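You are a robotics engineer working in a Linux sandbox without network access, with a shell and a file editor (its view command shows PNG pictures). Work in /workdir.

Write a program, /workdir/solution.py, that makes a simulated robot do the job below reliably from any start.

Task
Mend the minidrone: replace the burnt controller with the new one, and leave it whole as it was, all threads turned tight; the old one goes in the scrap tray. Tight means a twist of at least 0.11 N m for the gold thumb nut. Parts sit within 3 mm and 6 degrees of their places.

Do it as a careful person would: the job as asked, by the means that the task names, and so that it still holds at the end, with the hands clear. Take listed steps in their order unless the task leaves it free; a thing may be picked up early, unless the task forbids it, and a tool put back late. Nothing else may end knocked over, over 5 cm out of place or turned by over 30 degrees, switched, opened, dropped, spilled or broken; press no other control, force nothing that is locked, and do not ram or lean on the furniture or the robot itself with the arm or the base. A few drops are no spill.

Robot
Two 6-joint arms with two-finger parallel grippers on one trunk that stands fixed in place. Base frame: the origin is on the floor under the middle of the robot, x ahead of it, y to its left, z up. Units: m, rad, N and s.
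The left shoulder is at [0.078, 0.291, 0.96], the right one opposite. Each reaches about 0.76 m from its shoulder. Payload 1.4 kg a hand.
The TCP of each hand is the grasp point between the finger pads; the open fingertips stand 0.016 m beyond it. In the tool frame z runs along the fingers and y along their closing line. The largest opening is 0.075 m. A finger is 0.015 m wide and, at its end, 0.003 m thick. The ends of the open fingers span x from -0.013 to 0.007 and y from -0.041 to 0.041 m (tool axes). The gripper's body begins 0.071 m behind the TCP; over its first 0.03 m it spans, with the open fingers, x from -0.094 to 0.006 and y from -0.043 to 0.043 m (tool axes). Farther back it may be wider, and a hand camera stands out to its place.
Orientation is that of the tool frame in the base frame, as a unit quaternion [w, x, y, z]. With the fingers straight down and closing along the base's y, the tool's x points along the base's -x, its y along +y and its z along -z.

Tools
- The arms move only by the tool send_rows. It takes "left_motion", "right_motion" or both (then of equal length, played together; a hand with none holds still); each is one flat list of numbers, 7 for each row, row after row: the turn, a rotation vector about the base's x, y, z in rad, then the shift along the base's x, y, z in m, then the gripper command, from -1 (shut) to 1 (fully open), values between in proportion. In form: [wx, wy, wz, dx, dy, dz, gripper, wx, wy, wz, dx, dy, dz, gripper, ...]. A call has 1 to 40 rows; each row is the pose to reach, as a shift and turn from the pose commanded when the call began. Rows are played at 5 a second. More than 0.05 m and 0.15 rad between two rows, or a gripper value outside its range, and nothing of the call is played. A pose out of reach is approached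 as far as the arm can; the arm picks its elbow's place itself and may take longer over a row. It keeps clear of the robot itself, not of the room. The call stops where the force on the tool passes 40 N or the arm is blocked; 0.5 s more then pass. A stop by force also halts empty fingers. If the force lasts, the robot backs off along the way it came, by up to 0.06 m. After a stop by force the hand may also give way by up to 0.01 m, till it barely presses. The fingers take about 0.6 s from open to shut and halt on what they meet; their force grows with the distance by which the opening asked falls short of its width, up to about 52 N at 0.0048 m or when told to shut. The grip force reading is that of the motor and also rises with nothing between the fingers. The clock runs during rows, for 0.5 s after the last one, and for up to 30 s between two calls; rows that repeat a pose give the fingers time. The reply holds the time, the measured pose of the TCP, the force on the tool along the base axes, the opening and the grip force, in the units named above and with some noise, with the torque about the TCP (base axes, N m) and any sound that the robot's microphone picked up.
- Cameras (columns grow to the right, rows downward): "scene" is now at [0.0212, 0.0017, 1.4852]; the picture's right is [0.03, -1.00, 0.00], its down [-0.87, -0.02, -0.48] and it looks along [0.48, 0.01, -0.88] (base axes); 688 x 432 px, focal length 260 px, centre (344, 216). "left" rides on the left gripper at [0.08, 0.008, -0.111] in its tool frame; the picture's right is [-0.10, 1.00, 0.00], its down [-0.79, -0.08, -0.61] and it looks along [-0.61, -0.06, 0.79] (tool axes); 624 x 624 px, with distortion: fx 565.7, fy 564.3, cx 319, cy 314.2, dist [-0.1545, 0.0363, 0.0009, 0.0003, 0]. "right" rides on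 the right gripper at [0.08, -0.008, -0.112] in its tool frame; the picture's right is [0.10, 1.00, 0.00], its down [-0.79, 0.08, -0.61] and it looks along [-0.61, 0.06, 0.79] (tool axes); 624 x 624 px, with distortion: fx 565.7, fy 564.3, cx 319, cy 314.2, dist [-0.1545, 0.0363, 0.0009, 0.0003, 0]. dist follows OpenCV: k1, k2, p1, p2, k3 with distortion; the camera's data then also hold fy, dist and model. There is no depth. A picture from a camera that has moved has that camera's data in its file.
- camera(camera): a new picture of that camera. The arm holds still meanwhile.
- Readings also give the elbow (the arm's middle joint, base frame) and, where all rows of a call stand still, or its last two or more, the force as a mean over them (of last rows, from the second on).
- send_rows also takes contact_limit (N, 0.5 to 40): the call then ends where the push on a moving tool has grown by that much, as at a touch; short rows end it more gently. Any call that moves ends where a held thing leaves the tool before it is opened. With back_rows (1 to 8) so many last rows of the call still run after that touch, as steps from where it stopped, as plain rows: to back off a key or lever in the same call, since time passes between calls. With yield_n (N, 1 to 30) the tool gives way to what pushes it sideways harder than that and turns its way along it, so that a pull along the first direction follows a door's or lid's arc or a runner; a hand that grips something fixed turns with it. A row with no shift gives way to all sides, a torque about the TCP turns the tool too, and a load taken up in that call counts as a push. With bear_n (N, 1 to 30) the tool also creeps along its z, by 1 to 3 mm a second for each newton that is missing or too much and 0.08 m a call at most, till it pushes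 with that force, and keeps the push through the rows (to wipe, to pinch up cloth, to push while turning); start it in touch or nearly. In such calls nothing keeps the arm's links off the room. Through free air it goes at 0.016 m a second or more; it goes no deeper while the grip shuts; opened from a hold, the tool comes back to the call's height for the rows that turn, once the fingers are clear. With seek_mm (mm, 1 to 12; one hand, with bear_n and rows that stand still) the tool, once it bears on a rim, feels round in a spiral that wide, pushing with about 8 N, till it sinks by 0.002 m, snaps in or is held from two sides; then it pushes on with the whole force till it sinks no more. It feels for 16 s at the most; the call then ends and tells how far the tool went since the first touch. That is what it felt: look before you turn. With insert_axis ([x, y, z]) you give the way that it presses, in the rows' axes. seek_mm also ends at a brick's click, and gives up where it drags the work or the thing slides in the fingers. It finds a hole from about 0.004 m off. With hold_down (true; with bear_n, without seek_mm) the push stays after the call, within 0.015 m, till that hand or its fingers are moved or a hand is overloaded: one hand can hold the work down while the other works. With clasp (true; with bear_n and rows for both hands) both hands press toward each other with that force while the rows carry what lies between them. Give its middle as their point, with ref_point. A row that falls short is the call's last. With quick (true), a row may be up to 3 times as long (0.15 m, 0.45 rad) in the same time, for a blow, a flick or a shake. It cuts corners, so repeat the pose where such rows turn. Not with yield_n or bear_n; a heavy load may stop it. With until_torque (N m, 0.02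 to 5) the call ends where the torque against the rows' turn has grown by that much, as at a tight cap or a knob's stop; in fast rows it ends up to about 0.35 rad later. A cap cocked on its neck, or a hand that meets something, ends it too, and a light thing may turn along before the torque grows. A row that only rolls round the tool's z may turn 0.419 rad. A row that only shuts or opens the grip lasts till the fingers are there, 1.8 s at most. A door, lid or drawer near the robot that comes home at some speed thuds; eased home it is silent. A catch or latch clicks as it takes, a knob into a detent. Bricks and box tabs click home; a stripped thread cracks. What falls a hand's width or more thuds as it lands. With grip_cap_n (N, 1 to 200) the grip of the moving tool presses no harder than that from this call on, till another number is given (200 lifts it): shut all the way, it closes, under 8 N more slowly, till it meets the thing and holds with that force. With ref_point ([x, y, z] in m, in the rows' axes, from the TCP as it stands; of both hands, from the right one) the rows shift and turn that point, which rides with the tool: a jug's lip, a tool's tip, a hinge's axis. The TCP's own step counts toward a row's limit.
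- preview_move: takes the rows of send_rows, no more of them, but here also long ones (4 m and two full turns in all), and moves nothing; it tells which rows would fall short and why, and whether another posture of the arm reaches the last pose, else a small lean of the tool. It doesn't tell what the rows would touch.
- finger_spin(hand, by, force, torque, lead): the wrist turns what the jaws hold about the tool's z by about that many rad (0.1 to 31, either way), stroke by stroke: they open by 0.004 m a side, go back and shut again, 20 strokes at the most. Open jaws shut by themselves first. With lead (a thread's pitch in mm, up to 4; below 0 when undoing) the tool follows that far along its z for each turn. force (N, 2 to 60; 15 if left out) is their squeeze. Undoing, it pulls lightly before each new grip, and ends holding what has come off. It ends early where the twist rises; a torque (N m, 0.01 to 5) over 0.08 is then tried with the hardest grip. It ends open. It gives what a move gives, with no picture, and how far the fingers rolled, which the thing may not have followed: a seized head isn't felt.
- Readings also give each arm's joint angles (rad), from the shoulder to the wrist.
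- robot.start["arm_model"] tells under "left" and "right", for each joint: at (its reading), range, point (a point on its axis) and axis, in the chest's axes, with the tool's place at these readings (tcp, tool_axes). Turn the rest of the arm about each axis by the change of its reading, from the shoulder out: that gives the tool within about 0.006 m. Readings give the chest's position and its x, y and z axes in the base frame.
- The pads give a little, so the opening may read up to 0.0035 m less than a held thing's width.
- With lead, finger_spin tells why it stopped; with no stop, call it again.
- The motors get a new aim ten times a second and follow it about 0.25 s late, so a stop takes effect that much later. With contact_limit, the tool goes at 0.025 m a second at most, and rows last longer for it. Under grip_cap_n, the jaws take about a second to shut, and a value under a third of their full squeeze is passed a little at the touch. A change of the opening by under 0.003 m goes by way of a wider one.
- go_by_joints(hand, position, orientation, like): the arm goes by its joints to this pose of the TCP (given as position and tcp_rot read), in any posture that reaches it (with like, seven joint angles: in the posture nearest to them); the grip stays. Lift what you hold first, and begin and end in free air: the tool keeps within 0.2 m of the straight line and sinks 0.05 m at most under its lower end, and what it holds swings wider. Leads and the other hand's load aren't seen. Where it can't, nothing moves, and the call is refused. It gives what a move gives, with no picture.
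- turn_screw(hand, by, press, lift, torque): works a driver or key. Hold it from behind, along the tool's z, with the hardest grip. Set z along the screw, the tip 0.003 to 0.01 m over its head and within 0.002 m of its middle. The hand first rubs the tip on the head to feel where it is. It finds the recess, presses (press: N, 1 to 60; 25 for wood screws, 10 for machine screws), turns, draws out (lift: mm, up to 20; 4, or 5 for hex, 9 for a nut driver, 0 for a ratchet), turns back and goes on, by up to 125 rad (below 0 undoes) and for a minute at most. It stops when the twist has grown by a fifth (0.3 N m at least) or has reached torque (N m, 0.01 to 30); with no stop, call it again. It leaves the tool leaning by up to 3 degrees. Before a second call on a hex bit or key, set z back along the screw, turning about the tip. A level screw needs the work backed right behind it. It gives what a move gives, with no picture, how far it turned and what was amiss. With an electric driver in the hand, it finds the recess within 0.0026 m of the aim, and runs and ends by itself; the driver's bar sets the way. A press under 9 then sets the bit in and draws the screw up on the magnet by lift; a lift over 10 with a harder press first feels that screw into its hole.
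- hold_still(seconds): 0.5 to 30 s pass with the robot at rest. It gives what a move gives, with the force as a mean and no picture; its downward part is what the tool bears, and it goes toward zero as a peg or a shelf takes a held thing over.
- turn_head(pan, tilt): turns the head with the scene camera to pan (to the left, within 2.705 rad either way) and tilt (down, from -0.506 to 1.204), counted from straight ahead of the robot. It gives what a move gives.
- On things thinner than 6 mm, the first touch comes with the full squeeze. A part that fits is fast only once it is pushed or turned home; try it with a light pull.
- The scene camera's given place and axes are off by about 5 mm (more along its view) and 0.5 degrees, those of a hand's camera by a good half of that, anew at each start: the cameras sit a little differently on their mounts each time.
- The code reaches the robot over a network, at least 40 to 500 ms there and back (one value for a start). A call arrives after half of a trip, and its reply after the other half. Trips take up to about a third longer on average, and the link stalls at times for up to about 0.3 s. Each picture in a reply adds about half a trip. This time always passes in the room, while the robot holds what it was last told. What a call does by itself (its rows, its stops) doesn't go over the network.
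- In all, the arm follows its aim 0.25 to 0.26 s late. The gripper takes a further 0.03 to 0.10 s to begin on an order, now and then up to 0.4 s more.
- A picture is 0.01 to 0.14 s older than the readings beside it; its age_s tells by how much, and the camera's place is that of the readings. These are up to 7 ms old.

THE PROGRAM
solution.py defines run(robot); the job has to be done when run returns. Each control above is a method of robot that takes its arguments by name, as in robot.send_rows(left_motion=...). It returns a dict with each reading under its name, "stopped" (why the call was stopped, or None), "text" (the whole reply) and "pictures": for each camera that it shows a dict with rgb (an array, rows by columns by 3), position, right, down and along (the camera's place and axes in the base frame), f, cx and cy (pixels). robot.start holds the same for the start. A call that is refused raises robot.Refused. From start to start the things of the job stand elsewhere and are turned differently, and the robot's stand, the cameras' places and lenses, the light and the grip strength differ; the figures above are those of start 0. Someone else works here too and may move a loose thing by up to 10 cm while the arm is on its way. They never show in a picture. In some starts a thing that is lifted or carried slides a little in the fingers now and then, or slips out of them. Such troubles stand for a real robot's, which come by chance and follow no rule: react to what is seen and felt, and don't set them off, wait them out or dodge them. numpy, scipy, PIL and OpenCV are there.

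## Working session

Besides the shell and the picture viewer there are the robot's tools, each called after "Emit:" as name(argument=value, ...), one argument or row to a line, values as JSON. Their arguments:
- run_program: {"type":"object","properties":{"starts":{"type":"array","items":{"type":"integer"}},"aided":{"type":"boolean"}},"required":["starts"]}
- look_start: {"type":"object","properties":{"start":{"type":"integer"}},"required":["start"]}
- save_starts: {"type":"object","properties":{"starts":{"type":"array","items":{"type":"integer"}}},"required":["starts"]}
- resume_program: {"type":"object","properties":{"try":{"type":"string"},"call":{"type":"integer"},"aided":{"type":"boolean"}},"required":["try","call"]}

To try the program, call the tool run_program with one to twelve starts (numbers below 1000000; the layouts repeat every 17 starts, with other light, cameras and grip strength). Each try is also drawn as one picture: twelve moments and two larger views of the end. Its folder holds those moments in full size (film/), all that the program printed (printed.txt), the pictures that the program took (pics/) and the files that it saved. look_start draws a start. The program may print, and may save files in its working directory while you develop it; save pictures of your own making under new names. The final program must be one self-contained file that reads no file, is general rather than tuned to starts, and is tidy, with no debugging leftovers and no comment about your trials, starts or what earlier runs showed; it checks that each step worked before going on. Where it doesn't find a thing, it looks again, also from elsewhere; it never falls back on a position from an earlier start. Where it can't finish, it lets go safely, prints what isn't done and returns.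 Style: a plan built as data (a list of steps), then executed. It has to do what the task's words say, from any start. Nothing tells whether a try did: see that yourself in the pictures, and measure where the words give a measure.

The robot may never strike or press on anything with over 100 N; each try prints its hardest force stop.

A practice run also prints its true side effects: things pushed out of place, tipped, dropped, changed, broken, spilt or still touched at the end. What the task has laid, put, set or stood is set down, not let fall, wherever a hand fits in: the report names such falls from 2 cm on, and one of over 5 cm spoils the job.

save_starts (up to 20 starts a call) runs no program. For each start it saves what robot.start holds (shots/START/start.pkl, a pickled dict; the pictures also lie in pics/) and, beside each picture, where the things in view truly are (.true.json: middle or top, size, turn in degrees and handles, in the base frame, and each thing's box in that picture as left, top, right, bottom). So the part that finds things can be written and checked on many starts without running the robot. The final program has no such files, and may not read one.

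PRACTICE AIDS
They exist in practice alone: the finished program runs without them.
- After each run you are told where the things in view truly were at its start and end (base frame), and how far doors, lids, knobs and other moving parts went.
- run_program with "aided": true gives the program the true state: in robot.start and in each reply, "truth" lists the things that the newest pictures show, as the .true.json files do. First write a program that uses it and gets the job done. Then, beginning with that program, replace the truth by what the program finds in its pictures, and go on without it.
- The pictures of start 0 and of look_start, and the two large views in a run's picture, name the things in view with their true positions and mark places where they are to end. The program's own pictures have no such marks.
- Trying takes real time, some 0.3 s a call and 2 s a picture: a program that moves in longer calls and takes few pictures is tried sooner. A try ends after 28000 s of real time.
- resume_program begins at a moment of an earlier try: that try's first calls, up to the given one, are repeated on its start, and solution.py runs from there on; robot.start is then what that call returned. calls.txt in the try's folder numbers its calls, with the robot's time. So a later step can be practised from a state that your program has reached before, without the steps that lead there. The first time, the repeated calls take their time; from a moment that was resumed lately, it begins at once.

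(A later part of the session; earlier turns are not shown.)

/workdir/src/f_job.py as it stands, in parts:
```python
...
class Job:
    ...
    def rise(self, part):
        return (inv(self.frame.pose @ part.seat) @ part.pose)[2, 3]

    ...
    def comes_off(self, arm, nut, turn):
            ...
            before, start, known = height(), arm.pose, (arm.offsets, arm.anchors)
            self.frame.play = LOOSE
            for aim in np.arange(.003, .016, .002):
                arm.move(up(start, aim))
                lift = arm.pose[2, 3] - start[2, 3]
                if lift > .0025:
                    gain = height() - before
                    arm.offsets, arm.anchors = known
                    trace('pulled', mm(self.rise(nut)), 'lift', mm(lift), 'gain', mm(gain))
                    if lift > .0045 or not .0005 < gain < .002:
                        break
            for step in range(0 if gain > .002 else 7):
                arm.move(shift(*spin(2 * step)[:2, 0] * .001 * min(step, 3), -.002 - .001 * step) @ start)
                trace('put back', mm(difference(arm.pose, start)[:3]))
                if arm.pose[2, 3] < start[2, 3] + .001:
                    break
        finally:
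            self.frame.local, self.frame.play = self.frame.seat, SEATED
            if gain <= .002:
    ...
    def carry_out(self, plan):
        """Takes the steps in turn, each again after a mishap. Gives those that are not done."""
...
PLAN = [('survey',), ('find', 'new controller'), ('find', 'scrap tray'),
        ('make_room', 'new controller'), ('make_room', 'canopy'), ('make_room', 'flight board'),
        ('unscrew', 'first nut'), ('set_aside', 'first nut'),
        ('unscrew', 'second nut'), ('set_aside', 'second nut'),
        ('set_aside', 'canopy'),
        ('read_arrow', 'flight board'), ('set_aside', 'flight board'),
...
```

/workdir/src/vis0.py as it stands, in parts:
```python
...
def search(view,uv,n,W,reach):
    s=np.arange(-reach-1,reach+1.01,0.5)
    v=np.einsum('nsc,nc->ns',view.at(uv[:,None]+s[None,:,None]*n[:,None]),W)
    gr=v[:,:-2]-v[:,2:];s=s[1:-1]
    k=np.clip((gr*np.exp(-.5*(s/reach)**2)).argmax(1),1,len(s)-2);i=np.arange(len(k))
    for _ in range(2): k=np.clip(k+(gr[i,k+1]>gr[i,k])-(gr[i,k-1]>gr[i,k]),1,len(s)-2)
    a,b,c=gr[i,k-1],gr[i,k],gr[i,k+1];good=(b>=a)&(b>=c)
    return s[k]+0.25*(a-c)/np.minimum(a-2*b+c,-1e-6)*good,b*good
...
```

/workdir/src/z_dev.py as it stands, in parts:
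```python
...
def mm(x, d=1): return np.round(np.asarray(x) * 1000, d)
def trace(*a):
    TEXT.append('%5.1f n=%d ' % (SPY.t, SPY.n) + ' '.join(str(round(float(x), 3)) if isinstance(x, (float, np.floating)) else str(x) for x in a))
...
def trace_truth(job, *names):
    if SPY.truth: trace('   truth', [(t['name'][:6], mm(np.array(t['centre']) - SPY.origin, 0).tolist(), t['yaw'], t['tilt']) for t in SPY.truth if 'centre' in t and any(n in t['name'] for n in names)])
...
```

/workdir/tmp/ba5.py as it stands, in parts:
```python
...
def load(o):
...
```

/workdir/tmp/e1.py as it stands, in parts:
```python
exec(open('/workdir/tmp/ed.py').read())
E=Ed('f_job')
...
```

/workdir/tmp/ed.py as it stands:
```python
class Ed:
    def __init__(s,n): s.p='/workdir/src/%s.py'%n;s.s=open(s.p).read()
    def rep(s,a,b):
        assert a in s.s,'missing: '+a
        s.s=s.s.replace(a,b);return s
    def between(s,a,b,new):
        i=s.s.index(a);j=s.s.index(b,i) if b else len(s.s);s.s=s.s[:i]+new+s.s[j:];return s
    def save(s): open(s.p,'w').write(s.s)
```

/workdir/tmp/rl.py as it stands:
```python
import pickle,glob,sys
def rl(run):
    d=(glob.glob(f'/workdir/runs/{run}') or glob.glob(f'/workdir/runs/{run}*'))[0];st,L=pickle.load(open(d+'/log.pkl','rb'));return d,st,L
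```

View /workdir/tmp/a.png

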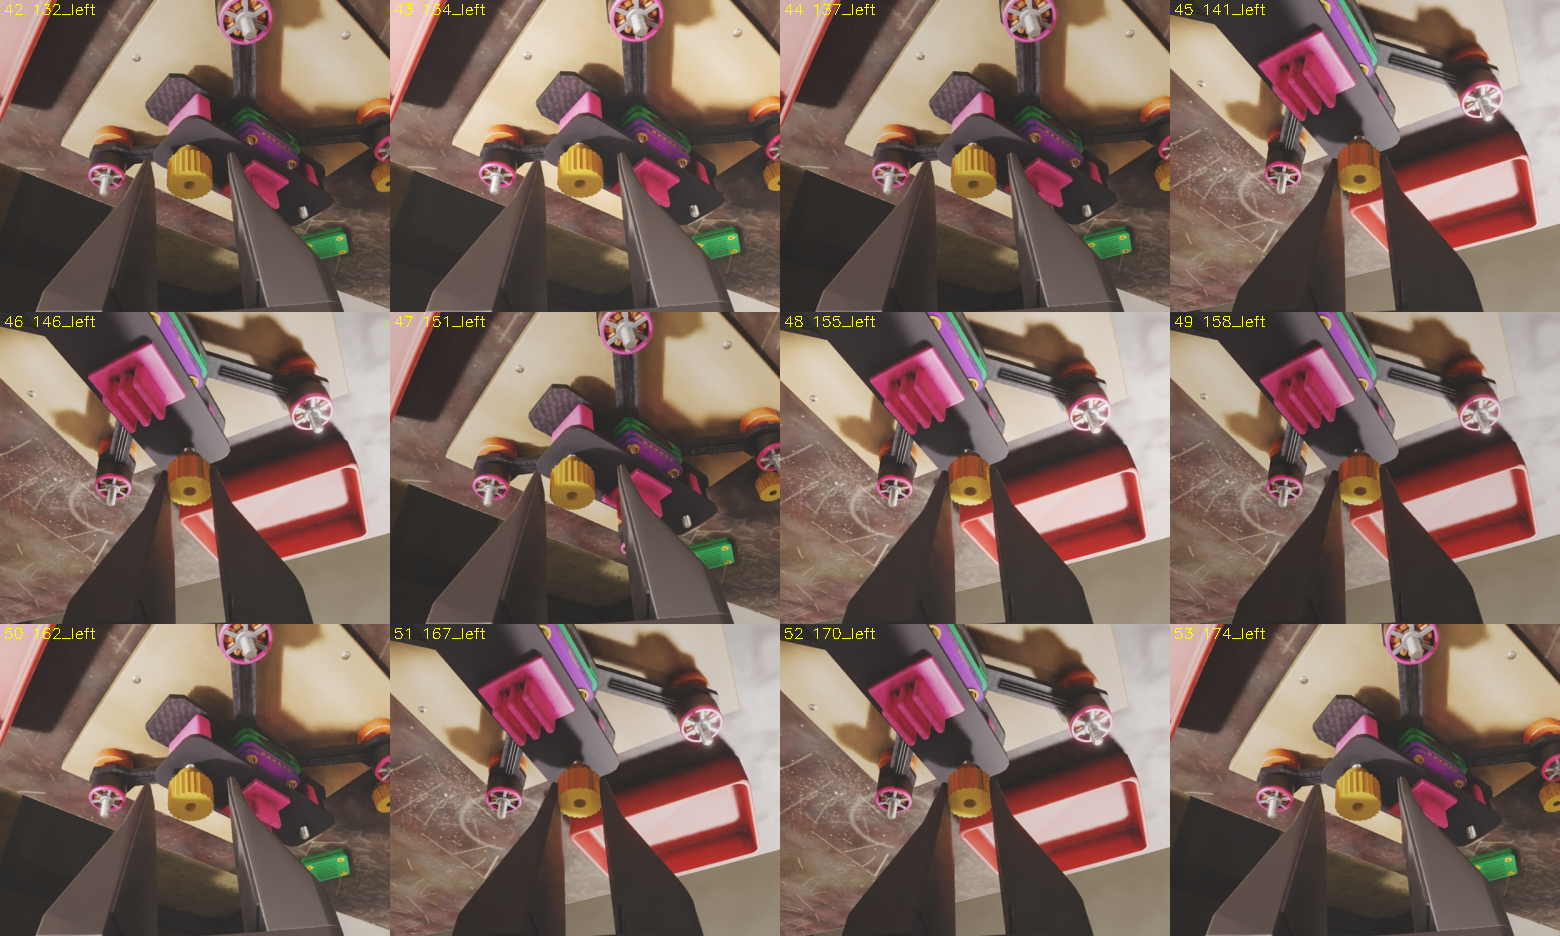

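```bash
cd /workdir && cat > src/x12.py <<'EOF'
def experiment(job, first):
    global MOST_TROUBLES
    MOST_TROUBLES = 0
    job.carry_out(PLAN[first:9]); print(TEXT[-1])
EOF
python3 - <<'EOF'
exec(open('/workdir/tmp/ed.py').read())
Ed('f_job').rep("""                    trace('pulled', mm(self.rise(nut)), 'lift', mm(lift), 'gain', mm(gain))
""","""                    trace('pulled', mm(self.rise(nut)), 'lift', mm(lift), 'gain', mm(gain))
                    trace_truth(self, 'nut', 'frame')
""").save()
EOF
./build.sh x12; cat build.sh; grep -h "pulled" runs/04[01]*/trace.txt runs/039*/trace.txt | awk '{print $4, $6, $8}' | sort -k3 -n | awk '{printf "(%s %s %s) ", $1,$2,$3}'
```

```text
#!/bin/bash
cd /workdir; cat src/a_geometry.py src/b_vision.py src/c_models.py src/d_arm.py src/e_bench.py src/f_job.py src/z_dev.py ${1:+src/$1.py} > solution.py; python3 -m py_compile solution.py
(4.4 3.0 -0.8) (5.2 3.4 -0.8) (4.8 7.7 -0.6) (3.8 3.6 -0.5) (7.4 4.0 -0.4) (3.5 2.7 -0.3) (4.3 2.8 -0.3) (8.8 6.3 -0.3) (5.1 3.7 -0.2) (6.5 2.9 -0.2) (5.6 4.4 -0.1) (5.7 2.6 -0.1) (5.7 3.0 -0.1) (5.9 2.7 -0.1) (3.5 4.6 0.0) (5.2 4.5 0.0) (5.4 3.5 0.0) (5.9 2.9 0.0) (6.0 4.6 -0.0) (6.2 3.3 0.0) (6.2 4.4 0.0) (6.4 3.1 0.0) (6.6 2.6 -0.0) (6.8 4.5 0.0) (7.1 4.8 0.0) (7.2 3.8 -0.0) (7.9 5.8 0.0) (8.0 3.9 -0.0) (5.1 3.0 0.1) (5.5 4.1 0.1) (5.6 3.6 0.1) (5.7 2.9 0.1) (6.2 3.2 0.1) (6.4 3.4 0.1) (6.7 2.5 0.1) (6.7 3.5 0.1) (7.1 4.8 0.1) (7.6 4.0 0.1) (4.9 4.6 0.2) (5.2 6.2 0.2) (5.3 3.0 0.2) (5.4 2.9 0.2) (5.4 3.2 0.2) (5.5 2.6 0.2) (5.6 3.2 0.2) (6.0 2.8 0.2) (6.1 5.3 0.2) (6.9 4.6 0.2) (4.2 2.6 0.3) (5.0 3.8 0.3) (5.3 3.6 0.3) (5.5 2.8 0.3) (6.0 2.7 0.3) (6.3 3.0 0.3) (6.2 3.4 0.4) (6.3 2.8 0.4) (7.2 4.3 0.4) (5.3 4.5 0.5) (5.2 4.3 0.6) (5.5 5.3 0.6) (7.1 2.5 0.9) (8.8 2.5 1.4) (7.1 2.6 1.5) (-3.0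 2.7 1.6) (2.6 2.6 1.6) (-3.9 2.5 1.7) (10.3 3.0 1.7) (3.6 2.7 1.7) (3.7 2.9 1.7) (8.3 2.7 1.9) (3.2 3.1 2.0) (4.5 2.8 2.0) (6.5 2.5 2.0) (4.2 3.3 2.1) (7.9 3.5 2.1) (-2.6 3.0 2.2) (-3.2 3.0 2.2) (11.1 3.7 2.2) (3.6 3.1 2.2) (4.0 2.9 2.3) (7.9 2.5 2.3) (8.6 3.3 2.3) (-3.2 3.3 2.4) (10.4 3.2 2.4) (3.1 3.3 2.4) (7.8 2.8 2.4) (9.5 3.1 2.4) (3.6 3.6 2.5) (3.7 3.2 2.5) (8.1 3.5 2.5) (9.1 2.9 2.5) (8.5 3.5 2.6) (9.8 3.3 2.6) (-2.7 3.6 2.8) (3.9 3.7 2.8) (8.3 2.9 2.8) (8.4 2.8 2.8) (-1.6 3.9 2.9) (4.3 3.4 2.9) (8.6 3.4 2.9) (9.7 3.3 3.0) (-1.8 3.9 3.1) (10.3 4.0 3.1) (8.6 3.2 3.1) (9.0 4.0 3.2) (9.0 4.2 3.2) (9.9 3.6 3.2) (-1.7 4.5 3.5) (8.7 2.8 3.5) (9.8 3.8 3.5) (5.7 4.0 3.6) (8.3 3.7 3.6) (10.7 3.8 3.8) (10.3 4.7 3.9) (11.2 4.6 3.9) (5.4 4.3 3.9) (-1.5 4.8 4.0) (11.6 4.6 4.0) (10.4 4.5 4.1) (10.5 4.5 4.1) (10.5 4.6 4.3) (11.9 4.7 4.4) (10.9 5.0 4.5) (11.5 4.5 4.6) (10.6 5.2 4.7) (11.5 4.5 4.7) (10.6 5.6 5.0) (10.9 5.7 5.1) (11.4 5.4 5.1) (11.8 6.3 5.3) (12.1 5.9 5.3) (12.5 6.3 5.3) (12.2 5.5 5.4) (13.6 6.4 5.7) (11.3 6.8 5.9) (10.5 5.9 6.2) (8.4 7.5 6.4) (14.3 7.8 7.3) (10.0 7.5 7.5) (12.9 7.8 7.5) (15.4 7.5 7.5) (14.8 8.9 9.0) (16.0 10.4 10.0) 
```

Emit:
run_program(
  starts=[113],
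  aided=true,
)

```text
start 113: the program ran to its end; ended at 351 s after 153 calls; force stops 0; side effects: mend nut0 is still touched; picture: runs/043_start113/film.png
truly, at the start (base frame, m): new controller middle [0.364, -0.166, 0.784], turned -28.0 degrees; purple flight board middle [0.434, 0.01, 0.82], turned -90.0 degrees; canopy plate middle [0.434, 0.01, 0.842], turned -90.0 degrees; gold thumb nut middle [0.434, 0.052, 0.844], turned -90.0 degrees; gold thumb nut middle [0.434, -0.032, 0.844], turned -90.0 degrees; burnt controller middle [0.434, 0.014, 0.811], turned -90.0 degrees; scrap tray top [0.421, 0.182, 0.784], turned 90.0 degrees; minidrone frame middle [0.434, 0.01, 0.815], turned -90.0 degrees; scrap tray middle [0.421, 0.182, 0.794], turned -90.0 degrees
truly, at the end (base frame, m): new controller middle [0.364, -0.166, 0.784], turned -28.0 degrees; purple flight board middle [0.433, 0.01, 0.82], turned -89.0 degrees; canopy plate middle [0.433, 0.01, 0.842], turned -90.0 degrees; gold thumb nut middle [0.433, 0.052, 0.849], turned -91.0 degrees; gold thumb nut middle [0.466, -0.104, 0.789], turned 65.0 degrees; burnt controller middle [0.433, 0.014, 0.811], turned -89.0 degrees; scrap tray top [0.421, 0.182, 0.784], turned 90.0 degrees; minidrone frame middle [0.433, 0.01, 0.815], turned -90.0 degrees; scrap tray middle [0.421, 0.182, 0.794], turned -90.0 degrees; orange left-turning propeller middle [0.626, -0.15, 0.783], turned -171.0 degrees; white parts tray middle [0.776, -0.026, 0.797], turned 92.0 degrees; orange right-turning propeller middle [0.611, -0.292, 0.783], turned -134.0 degrees; capacitor middle [0.621, -0.401, 0.79], turned -170.0 degrees; green left-turning propeller middle [0.715, -0.241,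 0.783], turned 152.0 degrees; spare battery connector middle [0.663, -0.403, 0.784], turned 131.0 degrees; 250 mm cable tie middle [0.907, 0.056, 0.783], turned 6.0 degrees
truly, parts that move: transmitter model wheel turns from 0 (shut) to 360 (open) degrees: -0 at the start, -0 to -0 on the way, -0 at the end
Trouble: the arm stopped: stopped in row 9 (left hand): the held thing left the tool; the commanded pose is now the measured one.
```

```bash
cd /workdir && tail -62 runs/043_start113/trace.txt | cut -c1-220
```

```text
191.8 n=75 servo [-3.7  1.1 -1.1  6.8 18.8 -4.6]
195.2 n=77    look jig jig:81/100 fra:108/170 bur:19/24 fli:39/55 can:97/105 sec:60/70 jump [0.2 1.  0.1]
195.2 n=77 servo [-0.4  1.7 -0.4  0.2  7.3  3.8]
198.7 n=79    look jig jig:81/102 fra:112/172 bur:18/24 fli:41/53 can:99/108 sec:61/70 jump [-0.3 -0.6  0.1]
198.7 n=79 servo [-1.2 -0.1  0.3 -3.6  1.1  1.2]
202.5 n=82 lowered 0.9
202.5 n=83    look jig jig:76/100 fra:109/168 bur:19/24 fli:41/57 can:89/103 sec:57/70 jump [-0.1  0.2 -0.2]
202.5 n=83 straddle [-0.3 -0.6  0.6 -1.6  4.6  1.4]
210.1 n=85    look jig jig:83/106 fra:112/173 bur:19/24 fli:43/60 can:83/99 sec:64/70 jump [-0.3 -2.3  0.4]
210.1 n=85 wind 0.2 [ 1.6 -0.8 -2.1]
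217.8 n=87    look jig jig:73/104 fra:117/176 bur:17/24 fli:46/60 can:86/101 sec:59/70 jump [ 0.6 -0.2  0.2]
217.8 n=87 wind 0.81 [ 2.9  0.  -1.2]
225.1 n=89    look jig jig:73/101 fra:110/170 bur:19/24 fli:44/59 can:90/104 sec:60/70 jump [-0.2 -0.2  0.1]
225.1 n=89 wind 1.12 [ 0.6 -0.6 -1. ]
232.7 n=91    look jig jig:77/98 fra:107/170 bur:19/24 fli:44/54 can:87/104 sec:63/70 jump [-0.1  0.  -0.1]
232.7 n=91 wind 1.6 [-0.3  0.4 -1.1]
240.4 n=93    look jig jig:77/100 fra:111/172 bur:19/24 fli:46/54 can:89/105 sec:63/70 jump [-0.1  0.1 -0. ]
240.4 n=93 wind 2.02 [ 0.2 -0.2 -0.2]
248.0 n=95    look jig jig:77/100 fra:107/171 bur:18/24 fli:44/52 can:89/107 sec:56/70 jump [ 0.1 -0.1 -0.1]
248.0 n=95 wind 2.45 [-0.1  0.1 -1.3]
255.5 n=97    look jig jig:75/100 fra:107/172 bur:19/24 fli:40/52 can:91/106 sec:62/70 jump [-0.1  0.   0.2]
255.5 n=97 wind 2.83 [-0.5  0.1  0. ]
263.0 n=99    look jig jig:75/101 fra:114/174 bur:19/24 fli:43/52 can:93/108 sec:58/70 jump [ 0.2  0.2 -0.2]
263.0 n=99 wind 3.43 [ 1.5 -0.1 -0.2]
270.5 n=101    look jig jig:75/100 fra:112/172 bur:19/24 fli:40/52 can:85/107 sec:54/70 jump [0.2 0.  0.1]
270.5 n=101 wind 3.88 [-0.3  0.7  0.1]
278.0 n=103    look jig jig:73/98 fra:107/170 bur:15/24 fli:44/53 can:92/107 sec:58/70 jump [-0.  -0.1  0.1]
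278.0 n=103 wind 4.27 [-0.3  0.1 -0.4]
285.6 n=105    look jig jig:72/97 fra:106/168 bur:18/24 fli:40/53 can:89/109 sec:56/70 jump [ 0.3 -0.1 -0.3]
285.6 n=105 wind 4.62 [-0.4 -0.7 -0.8]
287.1 n=106 gap 0.019
291.8 n=109    look jig jig:51/68 fra:90/116 bur:8/14 fli:35/35 can:72/97 sec:43/44 jump [-0.1  2.9 -0.5]
294.2 n=112    look jig jig:52/68 fra:90/116 bur:7/14 fli:35/35 can:74/97 sec:43/44 jump [-1.5 -1.9 -0.6]
294.2 n=112 pulled 6.0 lift 3.3 gain 0.0
294.2 n=112    truth [('gold t', [-1.0, 42.0, 72.0], -86.0, 0), ('gold t', [32.0, -114.0, 9.0], 65.0, 0), ('minidr', [0.0, 0.0, 37.0], -90.0, 0)]
295.9 n=113 put back [ 1.9  1.6 -0.4]
300.6 n=116    look jig jig:81/101 fra:111/171 bur:19/24 fli:43/53 can:101/111 sec:59/70 jump [-0.6 -2.8  0.7]
302.1 n=117 gap 0.019
306.8 n=120    look jig jig:56/74 fra:89/117 bur:10/15 fli:35/36 can:77/96 sec:40/41 jump [-0.   2.  -0.2]
309.2 n=123    look jig jig:55/68 fra:89/117 bur:10/15 fli:36/36 can:75/97 sec:39/41 jump [-1.1 -1.6 -0.7]
309.2 n=123 pulled 6.9 lift 4.8 gain 0.1
309.2 n=123    truth [('gold t', [-1.0, 42.0, 73.0], -87.0, 0), ('gold t', [32.0, -114.0, 9.0], 65.0, 0), ('minidr', [0.0, 0.0, 39.0], -90.0, 0)]
310.9 n=124 put back [ 1.4  1.8 -0. ]
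315.5 n=127    look jig jig:78/101 fra:116/173 bur:19/24 fli:40/55 can:101/113 sec:53/70 jump [-0.  -1.9  0.1]
316.9 n=128 gap 0.019
321.6 n=131    look jig jig:57/72 fra:87/115 bur:8/14 fli:28/32 can:75/95 sec:43/44 jump [ 0.2  2.5 -0.6]
324.0 n=134    look jig jig:43/72 fra:88/115 bur:8/14 fli:27/32 can:75/96 sec:43/44 jump [ 1.  -4.5 -4.8]
324.0 n=134 pulled 10.2 lift 4.1 gain -0.0
324.0 n=134    truth [('gold t', [0.0, 42.0, 73.0], -87.0, 0), ('gold t', [32.0, -114.0, 9.0], 65.0, 0), ('minidr', [0.0, 0.0, 38.0], -90.0, 0)]
325.7 n=135 put back [1.6 1.5 0.5]
330.3 n=138    look jig jig:76/101 fra:108/171 bur:19/24 fli:41/55 can:97/112 sec:59/70 jump [-0.3 -2.2  0.7]
331.8 n=139 gap 0.019
336.4 n=142    look jig jig:56/74 fra:91/116 bur:9/15 fli:33/36 can:76/97 sec:43/43 jump [ 0.2  2.2 -0.5]
339.9 n=146    look jig jig:51/68 fra:89/116 bur:10/15 fli:33/36 can:78/97 sec:42/43 jump [-0.8 -0.8 -0.8]
339.9 n=146 pulled 7.1 lift 3.6 gain 0.1
339.9 n=146    truth [('gold t', [-1.0, 42.0, 72.0], -86.0, 0), ('gold t', [32.0, -114.0, 9.0], 65.0, 0), ('minidr', [0.0, 0.0, 38.0], -90.0, 0)]
341.8 n=147 put back [ 1.7  1.1 -0.6]
346.4 n=150    look jig jig:75/97 fra:111/171 bur:19/24 fli:42/55 can:94/108 sec:59/70 jump [-0.1 -2.3  0.6]
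347.9 n=151 gap 0.019
350.2 n=152 STOPPED stopped in row 9 (left hand): the held thing left the tool; the commanded pose is now the measured one
351.2 n=153 TROUBLE the arm stopped: stopped in row 9 (left hand): the held thing left the tool; the commanded pose is now the measured one play:621 < comes_off:1439 < unscrew:1558 < take_step:1684
351.2 n=153    truth [('gold t', [-1.0, 42.0, 69.0], -91.0, 0), ('gold t', [32.0, -114.0, 9.0], 65.0, 0)]
```

```bash
cd /workdir && cat > tmp/p6.py <<'EOF'
exec(open('/workdir/tmp/rl.py').read())
import numpy as np
d,st,L=rl(sys.argv[1]);lo,hi=map(int,sys.argv[2:4]);side=sys.argv[4];p0=None
for e in L:
    if e['kind']=='call' and lo<=e['n']<=hi:
        o=e['o']
        if e['name']=='send_rows':
            p=np.array(o[side+'_position'])*1e3;p0=p if p0 is None else p0
            print(e['n'],len(e['kw'][side+'_motion'])//7,'rows',np.round(p-p0,1),'F',o[side+'_wrist_force'],'T',o[side+'_ft_torque'],'gap',o[side+'_finger_gap'],o[side+'_grasp_force'],(o['stopped'] or '')[:50],[l for l in o['text'].split('\n') if 'sound' in l or 'heard' in l])
        elif o.get('truth'):
            print(e['n'],'      ',[(t['name'][:6],np.round(np.array(t['centre'])*1e3,1).tolist(),t['yaw'],t['tilt']) for t in o['truth'] if 'nut' in t['name'] and t['centre'][2]>.82 or t['name'] in('minidrone frame','canopy plate')])
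EOF
python3 tmp/p6.py 043_start113 100 153 left | cut -c1-230
```

```text
100 29 rows [0. 0. 0.] F [-6.9, 4.6, -1.1] T [-0.07, -0.03, 0.06] gap 0.0342 0.1  []
101        [('canopy', [433.0, 9.0, 842.0], -90.0, 0), ('gold t', [433.0, 52.0, 848.0], -91.0, 0), ('minidr', [433.0, 10.0, 815.0], -90.0, 0)]
102 29 rows [ 0.  -0.3 -0.2] F [-7.8, 4.5, -0.4] T [-0.09, -0.05, 0.03] gap 0.0342 0.1  []
103        [('canopy', [433.0, 10.0, 842.0], -90.0, 0), ('gold t', [433.0, 52.0, 848.0], 108.0, 0), ('minidr', [433.0, 10.0, 815.0], -90.0, 0)]
104 29 rows [-0.2 -1.   0.1] F [-6.9, 2.9, -1.0] T [-0.08, -0.06, 0.05] gap 0.0339 0.1  []
105        [('canopy', [434.0, 10.0, 842.0], -90.0, 0), ('gold t', [433.0, 52.0, 849.0], -88.0, 0), ('minidr', [434.0, 10.0, 815.0], -90.0, 0)]
106 3 rows [-0.8 -2.5  0.7] F [-0.4, 0.4, -0.4] T [-0.02, -0.04, -0.02] gap 0.0189 28.3  []
107 14 rows [-2.  -9.4  0.9] F [-5.1, 5.8, 0.1] T [-0.02, -0.08, -0.16] gap 0.0179 28.1  []
108 1 rows [-1.  -8.7  1.3] F [-2.3, 1.7, 0.1] T [-0.04, -0.07, -0.06] gap 0.0179 28.6  []
109        [('canopy', [434.0, 9.0, 842.0], -90.0, 0), ('gold t', [433.0, 52.0, 849.0], -86.0, 0), ('minidr', [434.0, 10.0, 815.0], -90.0, 0)]
110 3 rows [ 0.  -6.4  2.6] F [-3.0, 2.2, -3.2] T [-0.02, -0.09, -0.02] gap 0.0179 28.0  []
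111 2 rows [ 0.1 -6.5  4.6] F [0.0, -0.3, -4.6] T [0.0, -0.07, -0.01] gap 0.0179 28.5  []
112        [('canopy', [434.0, 10.0, 845.0], -90.0, 0), ('gold t', [433.0, 52.0, 852.0], -86.0, 0), ('minidr', [434.0, 10.0, 817.0], -90.0, 0)]
113 4 rows [ 0.9 -7.2  0.9] F [1.4, -0.9, 1.5] T [-0.1, 0.1, 0.01] gap 0.0179 28.0  []
114 3 rows [ 0.1 -7.8  1.4] F [0.9, -1.4, -0.1] T [0.04, -0.01, -0.04] gap 0.0338 0.1  []
115 14 rows [ 0.4 -3.1  1.6] F [-7.2, 3.9, -1.0] T [-0.04, -0.05, 0.06] gap 0.0338 0.0  []
116        [('canopy', [434.0, 10.0, 842.0], -90.0, 0), ('gold t', [433.0, 52.0, 849.0], -87.0, 0), ('minidr', [433.0, 10.0, 815.0], -90.0, 0)]
117 3 rows [-1.  -3.1  2.1] F [-1.3, 1.9, 1.1] T [0.0, -0.01, 0.03] gap 0.019 28.5  []
118 14 rows [ -2.2 -11.4   3. ] F [-4.2, 4.9, 0.4] T [-0.03, -0.12, -0.15] gap 0.0178 28.8  []
119 1 rows [ -1.5 -10.8   3.3] F [-2.4, 2.5, -2.5] T [-0.04, -0.05, -0.06] gap 0.0178 28.0  []
120        [('canopy', [434.0, 10.0, 842.0], -90.0, 0), ('gold t', [434.0, 52.0, 849.0], -86.0, 0), ('minidr', [434.0, 10.0, 815.0], -90.0, 0)]
121 3 rows [-0.7 -8.6  5.3] F [-2.8, 2.4, -4.3] T [0.0, -0.06, 0.04] gap 0.0178 28.4  []
122 2 rows [-0.5 -8.7  8.1] F [-2.8, 1.8, -5.0] T [-0.04, -0.09, 0.0] gap 0.0178 28.9  []
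123        [('canopy', [434.0, 10.0, 846.0], -90.0, 0), ('gold t', [433.0, 52.0, 853.0], -87.0, 0), ('minidr', [434.0, 10.0, 819.0], -90.0, 0)]
124 4 rows [-0.3 -9.   3.3] F [-0.5, -0.4, 1.9] T [-0.07, 0.02, 0.09] gap 0.0178 28.6  []
125 3 rows [-0.7 -9.   3.7] F [0.2, 0.7, 0.0] T [0.04, 0.0, 0.02] gap 0.0343 0.2  []
126 14 rows [ 1.4 -2.7  1.3] F [-6.5, 3.5, -1.1] T [-0.1, -0.05, 0.03] gap 0.0343 0.0  []
127        [('canopy', [433.0, 10.0, 842.0], -90.0, 0), ('gold t', [433.0, 52.0, 849.0], -90.0, 0), ('minidr', [433.0, 10.0, 815.0], -90.0, 0)]
128 3 rows [ 0.1 -3.1  1.8] F [2.0, -0.8, 0.4] T [0.05, -0.03, 0.01] gap 0.0188 29.0  []
129 14 rows [-1.9 -9.6  2. ] F [-6.9, 5.8, -0.2] T [-0.11, -0.13, -0.19] gap 0.0178 28.4  []
130 1 rows [-0.9 -8.9  2.6] F [-3.6, 2.1, -0.6] T [-0.14, -0.15, -0.09] gap 0.0178 28.1  []
131        [('canopy', [434.0, 9.0, 842.0], -90.0, 0), ('gold t', [434.0, 52.0, 849.0], -87.0, 0), ('minidr', [434.0, 10.0, 815.0], -90.0, 0)]
132 3 rows [ 0.1 -6.9  4.1] F [-3.6, 1.3, -4.7] T [-0.04, -0.09, 0.02] gap 0.0178 28.6  []
133 2 rows [ 0.1 -6.6  6.6] F [-2.6, 1.4, -3.9] T [0.0, -0.1, 0.07] gap 0.0178 28.7  []
134        [('canopy', [434.0, 10.0, 846.0], -89.0, 0), ('gold t', [434.0, 52.0, 853.0], -87.0, 0), ('minidr', [434.0, 10.0, 818.0], -90.0, 0)]
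135 4 rows [ 0.7 -7.4  3.1] F [0.8, 0.3, -0.2] T [0.09, 0.01, -0.01] gap 0.0178 28.4  []
136 3 rows [ 0.1 -8.1  3.3] F [0.1, -1.2, -0.5] T [0.01, -0.01, -0.01] gap 0.0338 0.2  []
137 14 rows [-0.1 -3.2  1.7] F [-6.9, 3.5, -0.5] T [-0.04, -0.08, 0.03] gap 0.0338 0.1  []
138        [('canopy', [433.0, 10.0, 842.0], -90.0, 0), ('gold t', [433.0, 52.0, 849.0], -88.0, 0), ('minidr', [433.0, 10.0, 815.0], -90.0, 0)]
139 3 rows [-1.7 -5.   2.2] F [-1.4, 0.5, 0.0] T [-0.04, -0.06, -0.02] gap 0.0188 28.2  []
140 14 rows [ -2.5 -10.6   2.8] F [-6.3, 5.7, 0.5] T [-0.04, -0.07, -0.21] gap 0.0177 28.8  []
141 1 rows [ -1.7 -10.4   3.2] F [-1.6, 1.5, 1.6] T [-0.05, -0.03, -0.07] gap 0.0177 27.4  []
142        [('canopy', [434.0, 9.0, 842.0], -90.0, 0), ('gold t', [433.0, 52.0, 849.0], -86.0, 0), ('minidr', [434.0, 10.0, 815.0], -90.0, 0)]
143 3 rows [-0.6 -8.4  3.9] F [-1.1, 1.3, -3.4] T [-0.04, -0.09, -0.03] gap 0.0177 28.1  []
144 2 rows [-0.9 -8.6  5.3] F [-0.1, 1.4, -4.7] T [-0.02, -0.06, 0.02] gap 0.0177 27.6  []
145 2 rows [-1.  -8.8  6.9] F [-2.1, 1.6, -4.3] T [0.02, -0.08, 0.01] gap 0.0177 27.9  []
146        [('canopy', [434.0, 10.0, 845.0], -90.0, 0), ('gold t', [433.0, 52.0, 852.0], -86.0, 0), ('minidr', [434.0, 10.0, 818.0], -90.0, 0)]
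147 5 rows [ 0.  -9.2  2.7] F [4.2, -2.8, 4.8] T [0.04, 0.14, 0.03] gap 0.0177 28.2  []
148 3 rows [-0.4 -9.2  3.1] F [-0.1, 0.2, -0.7] T [0.04, -0.01, 0.04] gap 0.0336 0.1  []
149 14 rows [-1.  -1.7  1. ] F [-8.0, 3.2, -1.3] T [-0.07, -0.06, 0.05] gap 0.0336 0.2  []
150        [('canopy', [433.0, 10.0, 842.0], -90.0, 0), ('gold t', [433.0, 52.0, 849.0], -91.0, 0), ('minidr', [433.0, 10.0, 815.0], -90.0, 0)]
151 3 rows [-1.1 -3.   1.6] F [-1.9, -0.2, 0.2] T [0.02, -0.05, 0.03] gap 0.019 28.7  []
152 14 rows [  9.8 -14.8   4.4] F [0.3, -0.9, -0.7] T [0.09, 0.02, 0.06] gap 0.0 38.5 stopped in row 9 (left hand): the held thing left  []
153        [('canopy', [433.0, 10.0, 842.0], -90.0, 0), ('gold t', [433.0, 52.0, 849.0], -91.0, 0), ('minidr', [433.0, 10.0, 815.0], -90.0, 0)]
```

```bash
cd /workdir && cat > tmp/p7.py <<'EOF'
"""all comes_off sweeps while unscrewing"""
exec(open('/workdir/tmp/rl.py').read())
import numpy as np,re
for pat in sys.argv[1:]:
  for d in sorted(glob.glob('/workdir/runs/%s*'%pat)):
    try: st,L=pickle.load(open(d+'/log.pkl','rb'))
    except Exception: continue
    T=open(d+'/trace.txt').read().split('\n');C={e['n']:e for e in L if e['kind']=='call'}
    step=None;line={}
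    for i,l in enumerate(T):
        m=re.search(r'n=(\d+) (.*)',l)
        if not m: continue
        n,t=int(m[1]),m[2]
        if t.startswith('====='): step=t[6:]
        if t.startswith('gap') and step and step.startswith('unscrew') and n+1 in C and n-1 in C:
            side=[k for k in C[n]['kw'] if 'motion' in k][0].split('_')[0];sy=-1 if 'first' in step else 1
            def nut(n):
                tr=C[n]['o'].get('truth') or [];fr=[t for t in tr if t['name']=='minidrone frame']
                c=[t for t in tr if 'nut' in t['name'] and t['centre'][2]>.83 and fr and (t['centre'][1]-fr[0]['centre'][1])*sy>.02]
                return (int(c[0]['yaw']),int(round(c[0]['centre'][2]*1e3-844))) if c else None
            a,b=C[n]['o'],C[n+1]['o'];dp=(np.array(b[side+'_position'])-a[side+'_position'])*1e3
            nxt=[k for k in range(n+2,n+8) if k in C and C[k]['name']=='camera']
            res=[x for x in T[i+1:i+12] if 'pulled' in x or 'STOPPED' in x][:1]
            print(d.split('/')[-1][:12],n,side[0],step[8:11],nut(n-1),'->',nut(nxt[0]) if nxt else None,'dp',np.round(dp,1),'F',b[side+'_wrist_force'],'Tz',b[side+'_ft_torque'][2],'gap',a[side+'_finger_gap'],b[side+'_finger_gap'],res[0].split(None,2)[2][:40] if res else '')
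EOF
python3 tmp/p7.py 039 040 041 | cut -c1-190
```

```text
039_start51 63 l fir (130, 4) -> (-91, 5) dp [ -4.1 -12.6   2. ] F [-5.4, 6.1, 0.5] Tz -0.09 gap 0.0186 0.0186 pulled 6.4 lift 3.4 gain 0.1
039_start51 75 l fir (-96, 5) -> (42, 5) dp [  2.2 -13.7   1.2] F [-7.5, 6.1, -1.8] Tz -0.04 gap 0.019 0.0189 pulled 16.0 lift 10.4 gain 10.0
039_start51 133 l sec (-121, 5) -> (81, 5) dp [ -1.2 -10.1  -0.8] F [-5.6, 4.3, -0.6] Tz -0.04 gap 0.0187 0.0187 pulled 11.2 lift 4.6 gain 3.9
039_start52 47 r fir (-90, 5) -> (-102, 9) dp [10.9  4.8  8.7] F [3.9, 2.1, 0.7] Tz 0.05 gap 0.0181 0.0 STOPPED stopped in row 9 (right hand): t
039_start52 113 r fir (-102, 9) -> (105, 6) dp [ 6.7 -7.5 -1.4] F [-5.2, -2.3, -0.6] Tz -0.09 gap 0.0185 0.0183 pulled 7.8 lift 2.8 gain 2.4
039_start52 166 l sec (-34, 5) -> None dp [10.9 -1.5  1.3] F [4.4, -4.9, 2.9] Tz 0.05 gap 0.0181 0.0 STOPPED stopped in row 12 (left hand): t
039_start53 54 r fir (-28, 5) -> (179, 6) dp [ 7.8 -4.5  0.5] F [-6.3, -3.0, 0.0] Tz -0.09 gap 0.0191 0.0191 pulled 7.9 lift 2.5 gain 2.3
039_start53 110 l sec (-43, 5) -> (-40, 5) dp [-9.6 -4.8 -1.1] F [-5.4, 8.0, 0.3] Tz -0.18 gap 0.019 0.0187 pulled 6.5 lift 2.9 gain -0.2
039_start53 123 l sec (-42, 5) -> (-53, 5) dp [ 8.1 -8.1  6.9] F [2.0, -1.8, 1.0] Tz 0.08 gap 0.019 0.0002 STOPPED stopped in row 8 (left hand): th
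039_start53 142 l sec (-53, 5) -> (154, 5) dp [-7.  -2.8 -0.4] F [-5.7, 7.4, 0.7] Tz -0.02 gap 0.019 0.019 pulled 8.5 lift 3.5 gain 2.6
039_start57 59 r fir (-90, 0) -> (-90, 0) dp [ 3.5 -7.8 -0.3] F [-8.2, -3.7, -0.2] Tz -0.1 gap 0.0189 0.0189 pulled 10.5 lift 5.9 gain 6.2
039_start57 112 r sec None -> None dp [ 3.3 -8.8  0. ] F [-7.8, -2.3, 0.4] Tz -0.04 gap 0.018 0.0178 pulled 8.8 lift 2.5 gain 1.4
039_start64 47 r fir (125, 4) -> (-28, 5) dp [ 2.7 -8.5  0.8] F [-5.6, -1.2, 0.3] Tz -0.04 gap 0.0177 0.0177 pulled 9.1 lift 2.9 gain 2.5
039_start64 97 r sec (138, 4) -> (-15, 5) dp [ 4.5 -7.5  0.7] F [-5.2, -3.9, -0.5] Tz -0.07 gap 0.0179 0.0179 pulled 10.4 lift 4.5 gain 4.1
039_start65 62 l fir (139, 4) -> (-78, 5) dp [-5.9 -5.4  1.2] F [-6.8, 6.0, 0.4] Tz -0.04 gap 0.0177 0.0178 pulled 14.8 lift 8.9 gain 9.0
039_start65 118 l sec (-94, 5) -> (89, 6) dp [-6.2 -7.8  1.2] F [-5.4, 3.5, -0.2] Tz -0.04 gap 0.0181 0.0181 pulled 13.6 lift 6.4 gain 5.7
039_start66 44 l fir (139, 4) -> (-13, 5) dp [-8.4 -5.4 -0.3] F [-6.4, 4.8, -0.9] Tz -0.03 gap 0.019 0.019 pulled 9.0 lift 4.2 gain 3.2
039_start66 104 l sec (-32, 5) -> (175, 6) dp [ -7.1 -10.7   1.1] F [-4.3, 2.3, 0.4] Tz -0.03 gap 0.0191 0.0191 pulled 8.3 lift 2.7 gain 1.9
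039_start67 58 l fir (131, 4) -> (-89, 5) dp [ -7.4 -12.1   1.9] F [-7.1, 7.2, 0.1] Tz -0.04 gap 0.0188 0.0187 pulled 10.5 lift 4.6 gain 4.3
039_start67 115 l sec (-95, 5) -> (93, 6) dp [-5.8 -8.8  0.7] F [-7.3, 4.7, -0.4] Tz -0.02 gap 0.0181 0.0181 pulled 12.2 lift 5.5 gain 5.4
039_start68 58 l fir (89, 4) -> (-131, 5) dp [ -3.8 -13.7   1.8] F [-7.2, 5.9, 0.4] Tz -0.05 gap 0.0188 0.0183 pulled 5.2 lift 4.5 gain 0.0
039_start68 68 l fir (-129, 5) -> (10, 5) dp [  1.7 -14.6   1.5] F [-6.4, 6.3, -2.1] Tz -0.06 gap 0.0179 0.0177 pulled 8.4 lift 2.8 gain 2.8
039_start68 125 l sec (-131, 5) -> (-129, 5) dp [ -1.6 -11.1   0.1] F [-4.8, 4.4, -0.9] Tz -0.39 gap 0.0191 0.018 pulled 6.7 lift 3.5 gain 0.1
039_start68 135 l sec (-130, 5) -> (-141, 5) dp [12.8 -7.9  0.7] F [6.7, -3.1, 1.6] Tz 0.09 gap 0.0189 0.0 STOPPED stopped in row 10 (left hand): t
039_start68 154 l sec (-141, 5) -> (51, 5) dp [-0.1 -8.9 -0.1] F [-5.8, 4.2, 0.4] Tz -0.04 gap 0.018 0.0179 pulled 10.4 lift 3.2 gain 2.4
039_start72 75 l fir (121, 4) -> (-121, 5) dp [ -5.4 -13.    1.7] F [-5.8, 3.2, 0.4] Tz -0.12 gap 0.0189 0.0177 pulled 8.8 lift 6.3 gain -0.3
039_start72 87 l fir (-139, 5) -> (-6, 5) dp [  1.8 -13.8   1.8] F [-6.6, 5.1, -0.1] Tz -0.07 gap 0.0191 0.0191 pulled 11.8 lift 6.3 gain 5.3
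039_start72 149 l sec (-167, 5) -> (-11, 6) dp [-1.4 -9.4  0.7] F [-8.6, 2.8, -0.2] Tz -0.05 gap 0.0184 0.0184 pulled 14.3 lift 7.8 gain 7.3
039_start82 52 l fir (85, 4) -> (-137, 5) dp [-9.3 -9.5  2.4] F [-6.9, 7.8, -0.2] Tz -0.09 gap 0.019 0.019 pulled 5.1 lift 3.7 gain -0.2
039_start82 63 l fir (-142, 5) -> (-4, 5) dp [ -4.2 -14.5   1.8] F [-6.1, 6.3, -1.8] Tz -0.02 gap 0.0188 0.0188 pulled 8.6 lift 3.4 gain 2.9
039_start82 116 l sec (-96, 5) -> (87, 5) dp [-7.3 -7.1 -0.1] F [-8.0, 4.3, -1.6] Tz -0.04 gap 0.0181 0.0181 pulled 10.6 lift 5.2 gain 4.7
039_start84 64 l fir (85, 4) -> (-135, 5) dp [ -8.6 -11.    2. ] F [-7.1, 7.2, -0.1] Tz -0.09 gap 0.019 0.0189 pulled 8.0 lift 3.9 gain -0.0
039_start84 76 l fir (-137, 5) -> (1, 3) dp [ -4.4 -13.5  -0.5] F [-7.1, 6.8, -0.2] Tz -0.04 gap 0.0185 0.0185 pulled 10.0 lift 7.5 gain 7.5
039_start84 128 l sec (177, 5) -> (8, 6) dp [ -6.9 -12.7   1.3] F [-2.8, 2.9, -0.6] Tz -0.05 gap 0.0185 0.0181 pulled 15.4 lift 7.5 gain 7.5
040_start52 62 r fir (-101, 9) -> (-93, 5) dp [17.3  7.2  3.3] F [3.5, 2.7, 0.6] Tz 0.08 gap 0.0187 0.0 STOPPED stopped in row 10 (right hand): 
040_start52 77 r fir (-93, 5) -> (-90, 5) dp [0.7 1.  0.3] F [-6.1, -1.2, -0.2] Tz -0.09 gap 0.018 0.0167 STOPPED stopped in row 3 (right hand): t
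040_start52 102 r fir (-104, 5) -> (103, 5) dp [ 8.6 -8.1 -0.9] F [-5.1, -3.6, 0.0] Tz -0.07 gap 0.0186 0.0186 pulled 8.3 lift 3.7 gain 3.6
040_start52 166 l sec (-43, 5) -> (164, 7) dp [-6.8 -7.6  1.3] F [-4.2, 5.5, 0.0] Tz -0.08 gap 0.0187 0.0185 pulled 10.3 lift 3.0 gain 1.7
041_start16 97 l fir (131, 4) -> (-77, 5) dp [-7.5 -9.6  2.2] F [-6.4, 6.8, 1.1] Tz -0.05 gap 0.0185 0.0181 pulled 8.6 lift 3.2 gain 3.1
041_start16 150 l sec (-177, 5) -> (18, 6) dp [-4.2 -6.4 -0.1] F [-7.2, 4.7, 0.7] Tz -0.06 gap 0.0186 0.0186 pulled 11.5 lift 4.5 gain 4.7
041_start61 47 r fir (-106, 5) -> (-103, 5) dp [ 3.1 -9.1 -0.6] F [-4.2, -1.8, 0.3] Tz -0.12 gap 0.0185 0.0185 pulled 4.3 lift 2.8 gain -0.3
041_start61 58 r fir (-104, 5) -> (-115, 5) dp [9.6 3.1 7.2] F [1.6, 1.3, 0.1] Tz 0.04 gap 0.0187 0.0002 STOPPED stopped in row 9 (right hand): t
041_start61 77 r fir (-115, 5) -> (-103, 5) dp [  3.4 -10.2  -1.4] F [-5.4, -2.5, 0.8] Tz -0.18 gap 0.019 0.0188 pulled 5.7 lift 2.6 gain -0.1
041_start61 92 r fir (-104, 5) -> (-104, 5) dp [-4.6 -2.2 -0.6] F [-6.4, -0.2, -0.3] Tz -0.14 gap 0.0185 0.0154 
041_start61 108 r fir (-104, 5) -> (-112, 5) dp [11.5  3.1  6. ] F [1.3, 0.6, 0.0] Tz 0.03 gap 0.0183 0.0 STOPPED stopped in row 9 (right hand): t
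041_start61 123 r fir (-112, 5) -> (-104, 5) dp [-3.6 -4.2 -0.8] F [-7.6, -1.3, 0.3] Tz -0.17 gap 0.0189 0.0179 pulled 3.5 lift 2.7 gain -0.3
041_start61 137 r fir (-105, 5) -> (-123, 5) dp [6.4 6.3 3.7] F [4.0, 3.0, 1.3] Tz 0.03 gap 0.0186 0.0001 STOPPED stopped in row 10 (right hand): 
041_start61 152 r fir (-123, 5) -> (85, 5) dp [ 1.7 -6.1  0.1] F [-6.5, -2.6, 0.0] Tz -0.03 gap 0.019 0.019 pulled 7.1 lift 2.5 gain 0.9
041_start61 217 r sec (-162, 5) -> (31, 5) dp [ 4.9 -9.2  0.1] F [-7.4, -5.1, 0.0] Tz -0.04 gap 0.019 0.0181 pulled 8.3 lift 2.9 gain 2.8
041_start62 47 r fir (144, 4) -> (-24, 6) dp [ 7.5 -4.5  0.7] F [-6.6, -2.8, -1.1] Tz -0.05 gap 0.0178 0.0178 pulled 12.1 lift 5.9 gain 5.3
041_start62 104 l sec (-98, 5) -> (-111, 5) dp [12.7 -9.8  3.8] F [4.5, -3.4, 0.3] Tz 0.07 gap 0.0179 0.0 STOPPED stopped in row 9 (left hand): th
041_start62 121 l sec (-111, 5) -> (93, 5) dp [-0.6 -6.2 -0.5] F [-5.4, 5.1, -0.1] Tz -0.03 gap 0.0178 0.0177 pulled 10.3 lift 4.7 gain 3.9
041_start63 46 l fir (-87, 5) -> (-85, 5) dp [  7.  -11.8   6.7] F [1.1, -0.5, 0.5] Tz 0.04 gap 0.0194 0.0017 STOPPED stopped in row 8 (left hand): th
041_start63 63 l fir (-85, 5) -> (-85, 5) dp [-6.1 -5.7  0.1] F [-3.7, 5.5, -0.5] Tz -0.24 gap 0.018 0.0187 pulled 6.7 lift 2.5 gain 0.1
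041_start63 73 l fir (-85, 5) -> (-94, 5) dp [ 6.8 -8.3  3.3] F [-0.1, -1.2, 0.5] Tz 0.05 gap 0.0182 0.0 STOPPED stopped in row 9 (left hand): th
041_start63 86 l fir (-94, 5) -> (-85, 5) dp [-2.   4.3 -0.9] F [-4.1, 7.1, -0.8] Tz -0.21 gap 0.0188 0.0159 
041_start63 100 l fir (-85, 5) -> (-91, 5) dp [ 6.9 -9.8  4.1] F [0.9, -0.7, -0.2] Tz 0.08 gap 0.0184 0.0 STOPPED stopped in row 8 (left hand): th
041_start63 115 l fir (-91, 5) -> (-94, 5) dp [ 8.2 -8.4  5.8] F [-0.3, -0.4, 1.4] Tz 0.06 gap 0.0187 0.0001 STOPPED stopped in row 9 (left hand): th
041_start63 128 l fir (-94, 5) -> (-84, 5) dp [-7.2 -4.7 -0.6] F [-3.4, 5.5, -1.0] Tz -0.22 gap 0.0187 0.0186 pulled 7.1 lift 4.8 gain 0.0
041_start63 143 l fir (-85, 5) -> (-98, 5) dp [ 6.5 -8.7  5.1] F [1.4, -0.9, 0.7] Tz 0.06 gap 0.0184 0.0 STOPPED stopped in row 9 (left hand): th
041_start63 156 l fir (-98, 5) -> (109, 5) dp [-8.3 -6.2 -0.1] F [-4.6, 5.9, 0.4] Tz -0.1 gap 0.0191 0.0191 pulled 7.1 lift 2.6 gain 1.5
041_start63 210 l sec (-22, 5) -> (-175, 5) dp [-6.2 -7.2  1.5] F [-3.6, 4.1, -1.0] Tz -0.06 gap 0.0178 0.0181 pulled 5.6 lift 4.4 gain -0.1
041_start63 221 l sec (-175, 5) -> (173, 5) dp [ 9.7 -4.5  6.5] F [3.5, -1.4, 1.0] Tz 0.07 gap 0.0188 0.0001 STOPPED stopped in row 10 (left hand): t
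041_start63 238 l sec (173, 5) -> (18, 5) dp [-5.2 -5.7 -0.1] F [-4.5, 4.1, 0.1] Tz -0.08 gap 0.019 0.0189 pulled 9.9 lift 3.6 gain 3.2
041_start71 45 r fir (130, 4) -> (-24, 5) dp [  2.8 -10.8  -0.2] F [-7.2, -3.7, 0.6] Tz 0.0 gap 0.018 0.018 pulled 10.9 lift 5.7 gain 5.1
041_start71 103 r sec (-166, 5) -> (15, 6) dp [ 3.7 -6.9  0.2] F [-7.6, -4.2, -1.3] Tz -0.08 gap 0.0182 0.0178 pulled 11.9 lift 4.7 gain 4.4
041_start74 45 r fir (112, 4) -> (-39, 6) dp [ 3.5 -9.   1.4] F [-6.9, -2.2, -1.3] Tz -0.09 gap 0.0187 0.0184 pulled 12.5 lift 6.3 gain 5.3
041_start74 110 r sec (-104, 5) -> (68, 6) dp [ 5.  -8.4 -0.7] F [-7.5, -4.3, 0.0] Tz -0.05 gap 0.0193 0.0193 pulled 11.5 lift 4.5 gain 4.6
041_start75 45 r fir (139, 4) -> (-15, 6) dp [  1.9 -10.    0. ] F [-6.3, -3.1, 0.4] Tz -0.07 gap 0.018 0.0182 pulled 8.7 lift 2.8 gain 3.5
041_start75 100 l sec (-88, 5) -> (-104, 5) dp [10.8 -4.2  1.3] F [5.3, -4.8, 1.0] Tz 0.04 gap 0.0189 0.0 STOPPED stopped in row 11 (left hand): t
041_start75 121 l sec (-104, 5) -> (102, 5) dp [-3.9 -7.  -0.3] F [-2.9, 4.7, -0.2] Tz -0.08 gap 0.0187 0.0188 pulled 10.7 lift 3.8 gain 3.8
041_start81 45 r fir (128, 4) -> (-26, 6) dp [ 2.9 -8.6  1.4] F [-5.0, -2.5, 0.3] Tz -0.03 gap 0.0177 0.0177 pulled 9.5 lift 3.1 gain 2.4
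041_start81 95 r sec (140, 4) -> (-14, 6) dp [ 5.1 -7.7  0.8] F [-4.5, -2.6, 0.3] Tz -0.04 gap 0.0179 0.018 pulled 9.7 lift 3.3 gain 3.0
041_start83 44 l fir (137, 4) -> (-15, 5) dp [-8.9 -5.7 -0.2] F [-6.0, 3.6, 1.0] Tz -0.04 gap 0.019 0.019 pulled 8.1 lift 3.5 gain 2.5
041_start83 103 l sec (172, 5) -> (17, 5) dp [-6.7 -7.4 -0.9] F [-5.6, 2.9, 0.2] Tz -0.04 gap 0.018 0.018 pulled 11.4 lift 5.4 gain 5.1
041_start85 77 l fir (111, 4) -> (-122, 5) dp [ -4.4 -14.9   1.5] F [-7.2, 6.0, 0.1] Tz -0.09 gap 0.0184 0.0178 pulled 6.4 lift 3.1 gain 0.0
041_start85 88 l fir (-128, 5) -> (12, 4) dp [  2.9 -14.9   0.7] F [-5.6, 5.7, -1.2] Tz -0.06 gap 0.018 0.0179 pulled 6.5 lift 2.5 gain 2.0
041_start85 144 l sec (-122, 5) -> (79, 6) dp [ -0.8 -10.4   0.4] F [-6.3, 3.9, -1.0] Tz -0.03 gap 0.0189 0.0189 pulled 10.3 lift 4.0 gain 3.1
041_start89 62 l fir (129, 4) -> (-107, 5) dp [ -5.2 -14.5   2. ] F [-7.1, 5.3, -0.4] Tz -0.06 gap 0.0188 0.0187 pulled 7.2 lift 3.8 gain -0.0
041_start89 74 l fir (-113, 5) -> (16, 5) dp [ -3.8 -13.8   1.4] F [-7.3, 7.0, 0.5] Tz -0.06 gap 0.0177 0.0177 pulled 9.0 lift 4.0 gain 3.2
041_start89 135 l sec (160, 4) -> (-58, 6) dp [-1.4 -9.9  0.8] F [-8.6, 3.7, -0.6] Tz -0.06 gap 0.0181 0.0181 pulled 10.9 lift 5.0 gain 4.5
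041_start99 64 l fir (130, 4) -> (-92, 5) dp [-8.9 -8.2  1.4] F [-5.3, 4.2, 0.6] Tz -0.09 gap 0.019 0.0187 pulled 5.7 lift 3.0 gain -0.1
041_start99 75 l fir (-93, 5) -> (45, 5) dp [-6.8 -6.8  0.9] F [-7.4, 7.5, -0.1] Tz -0.03 gap 0.0189 0.0189 pulled 12.9 lift 7.8 gain 7.5
041_start99 131 l sec (-92, 5) -> (91, 5) dp [-5.8 -8.4  0.3] F [-7.7, 5.8, -0.2] Tz -0.01 gap 0.018 0.0182 pulled 10.5 lift 4.5 gain 4.1
```

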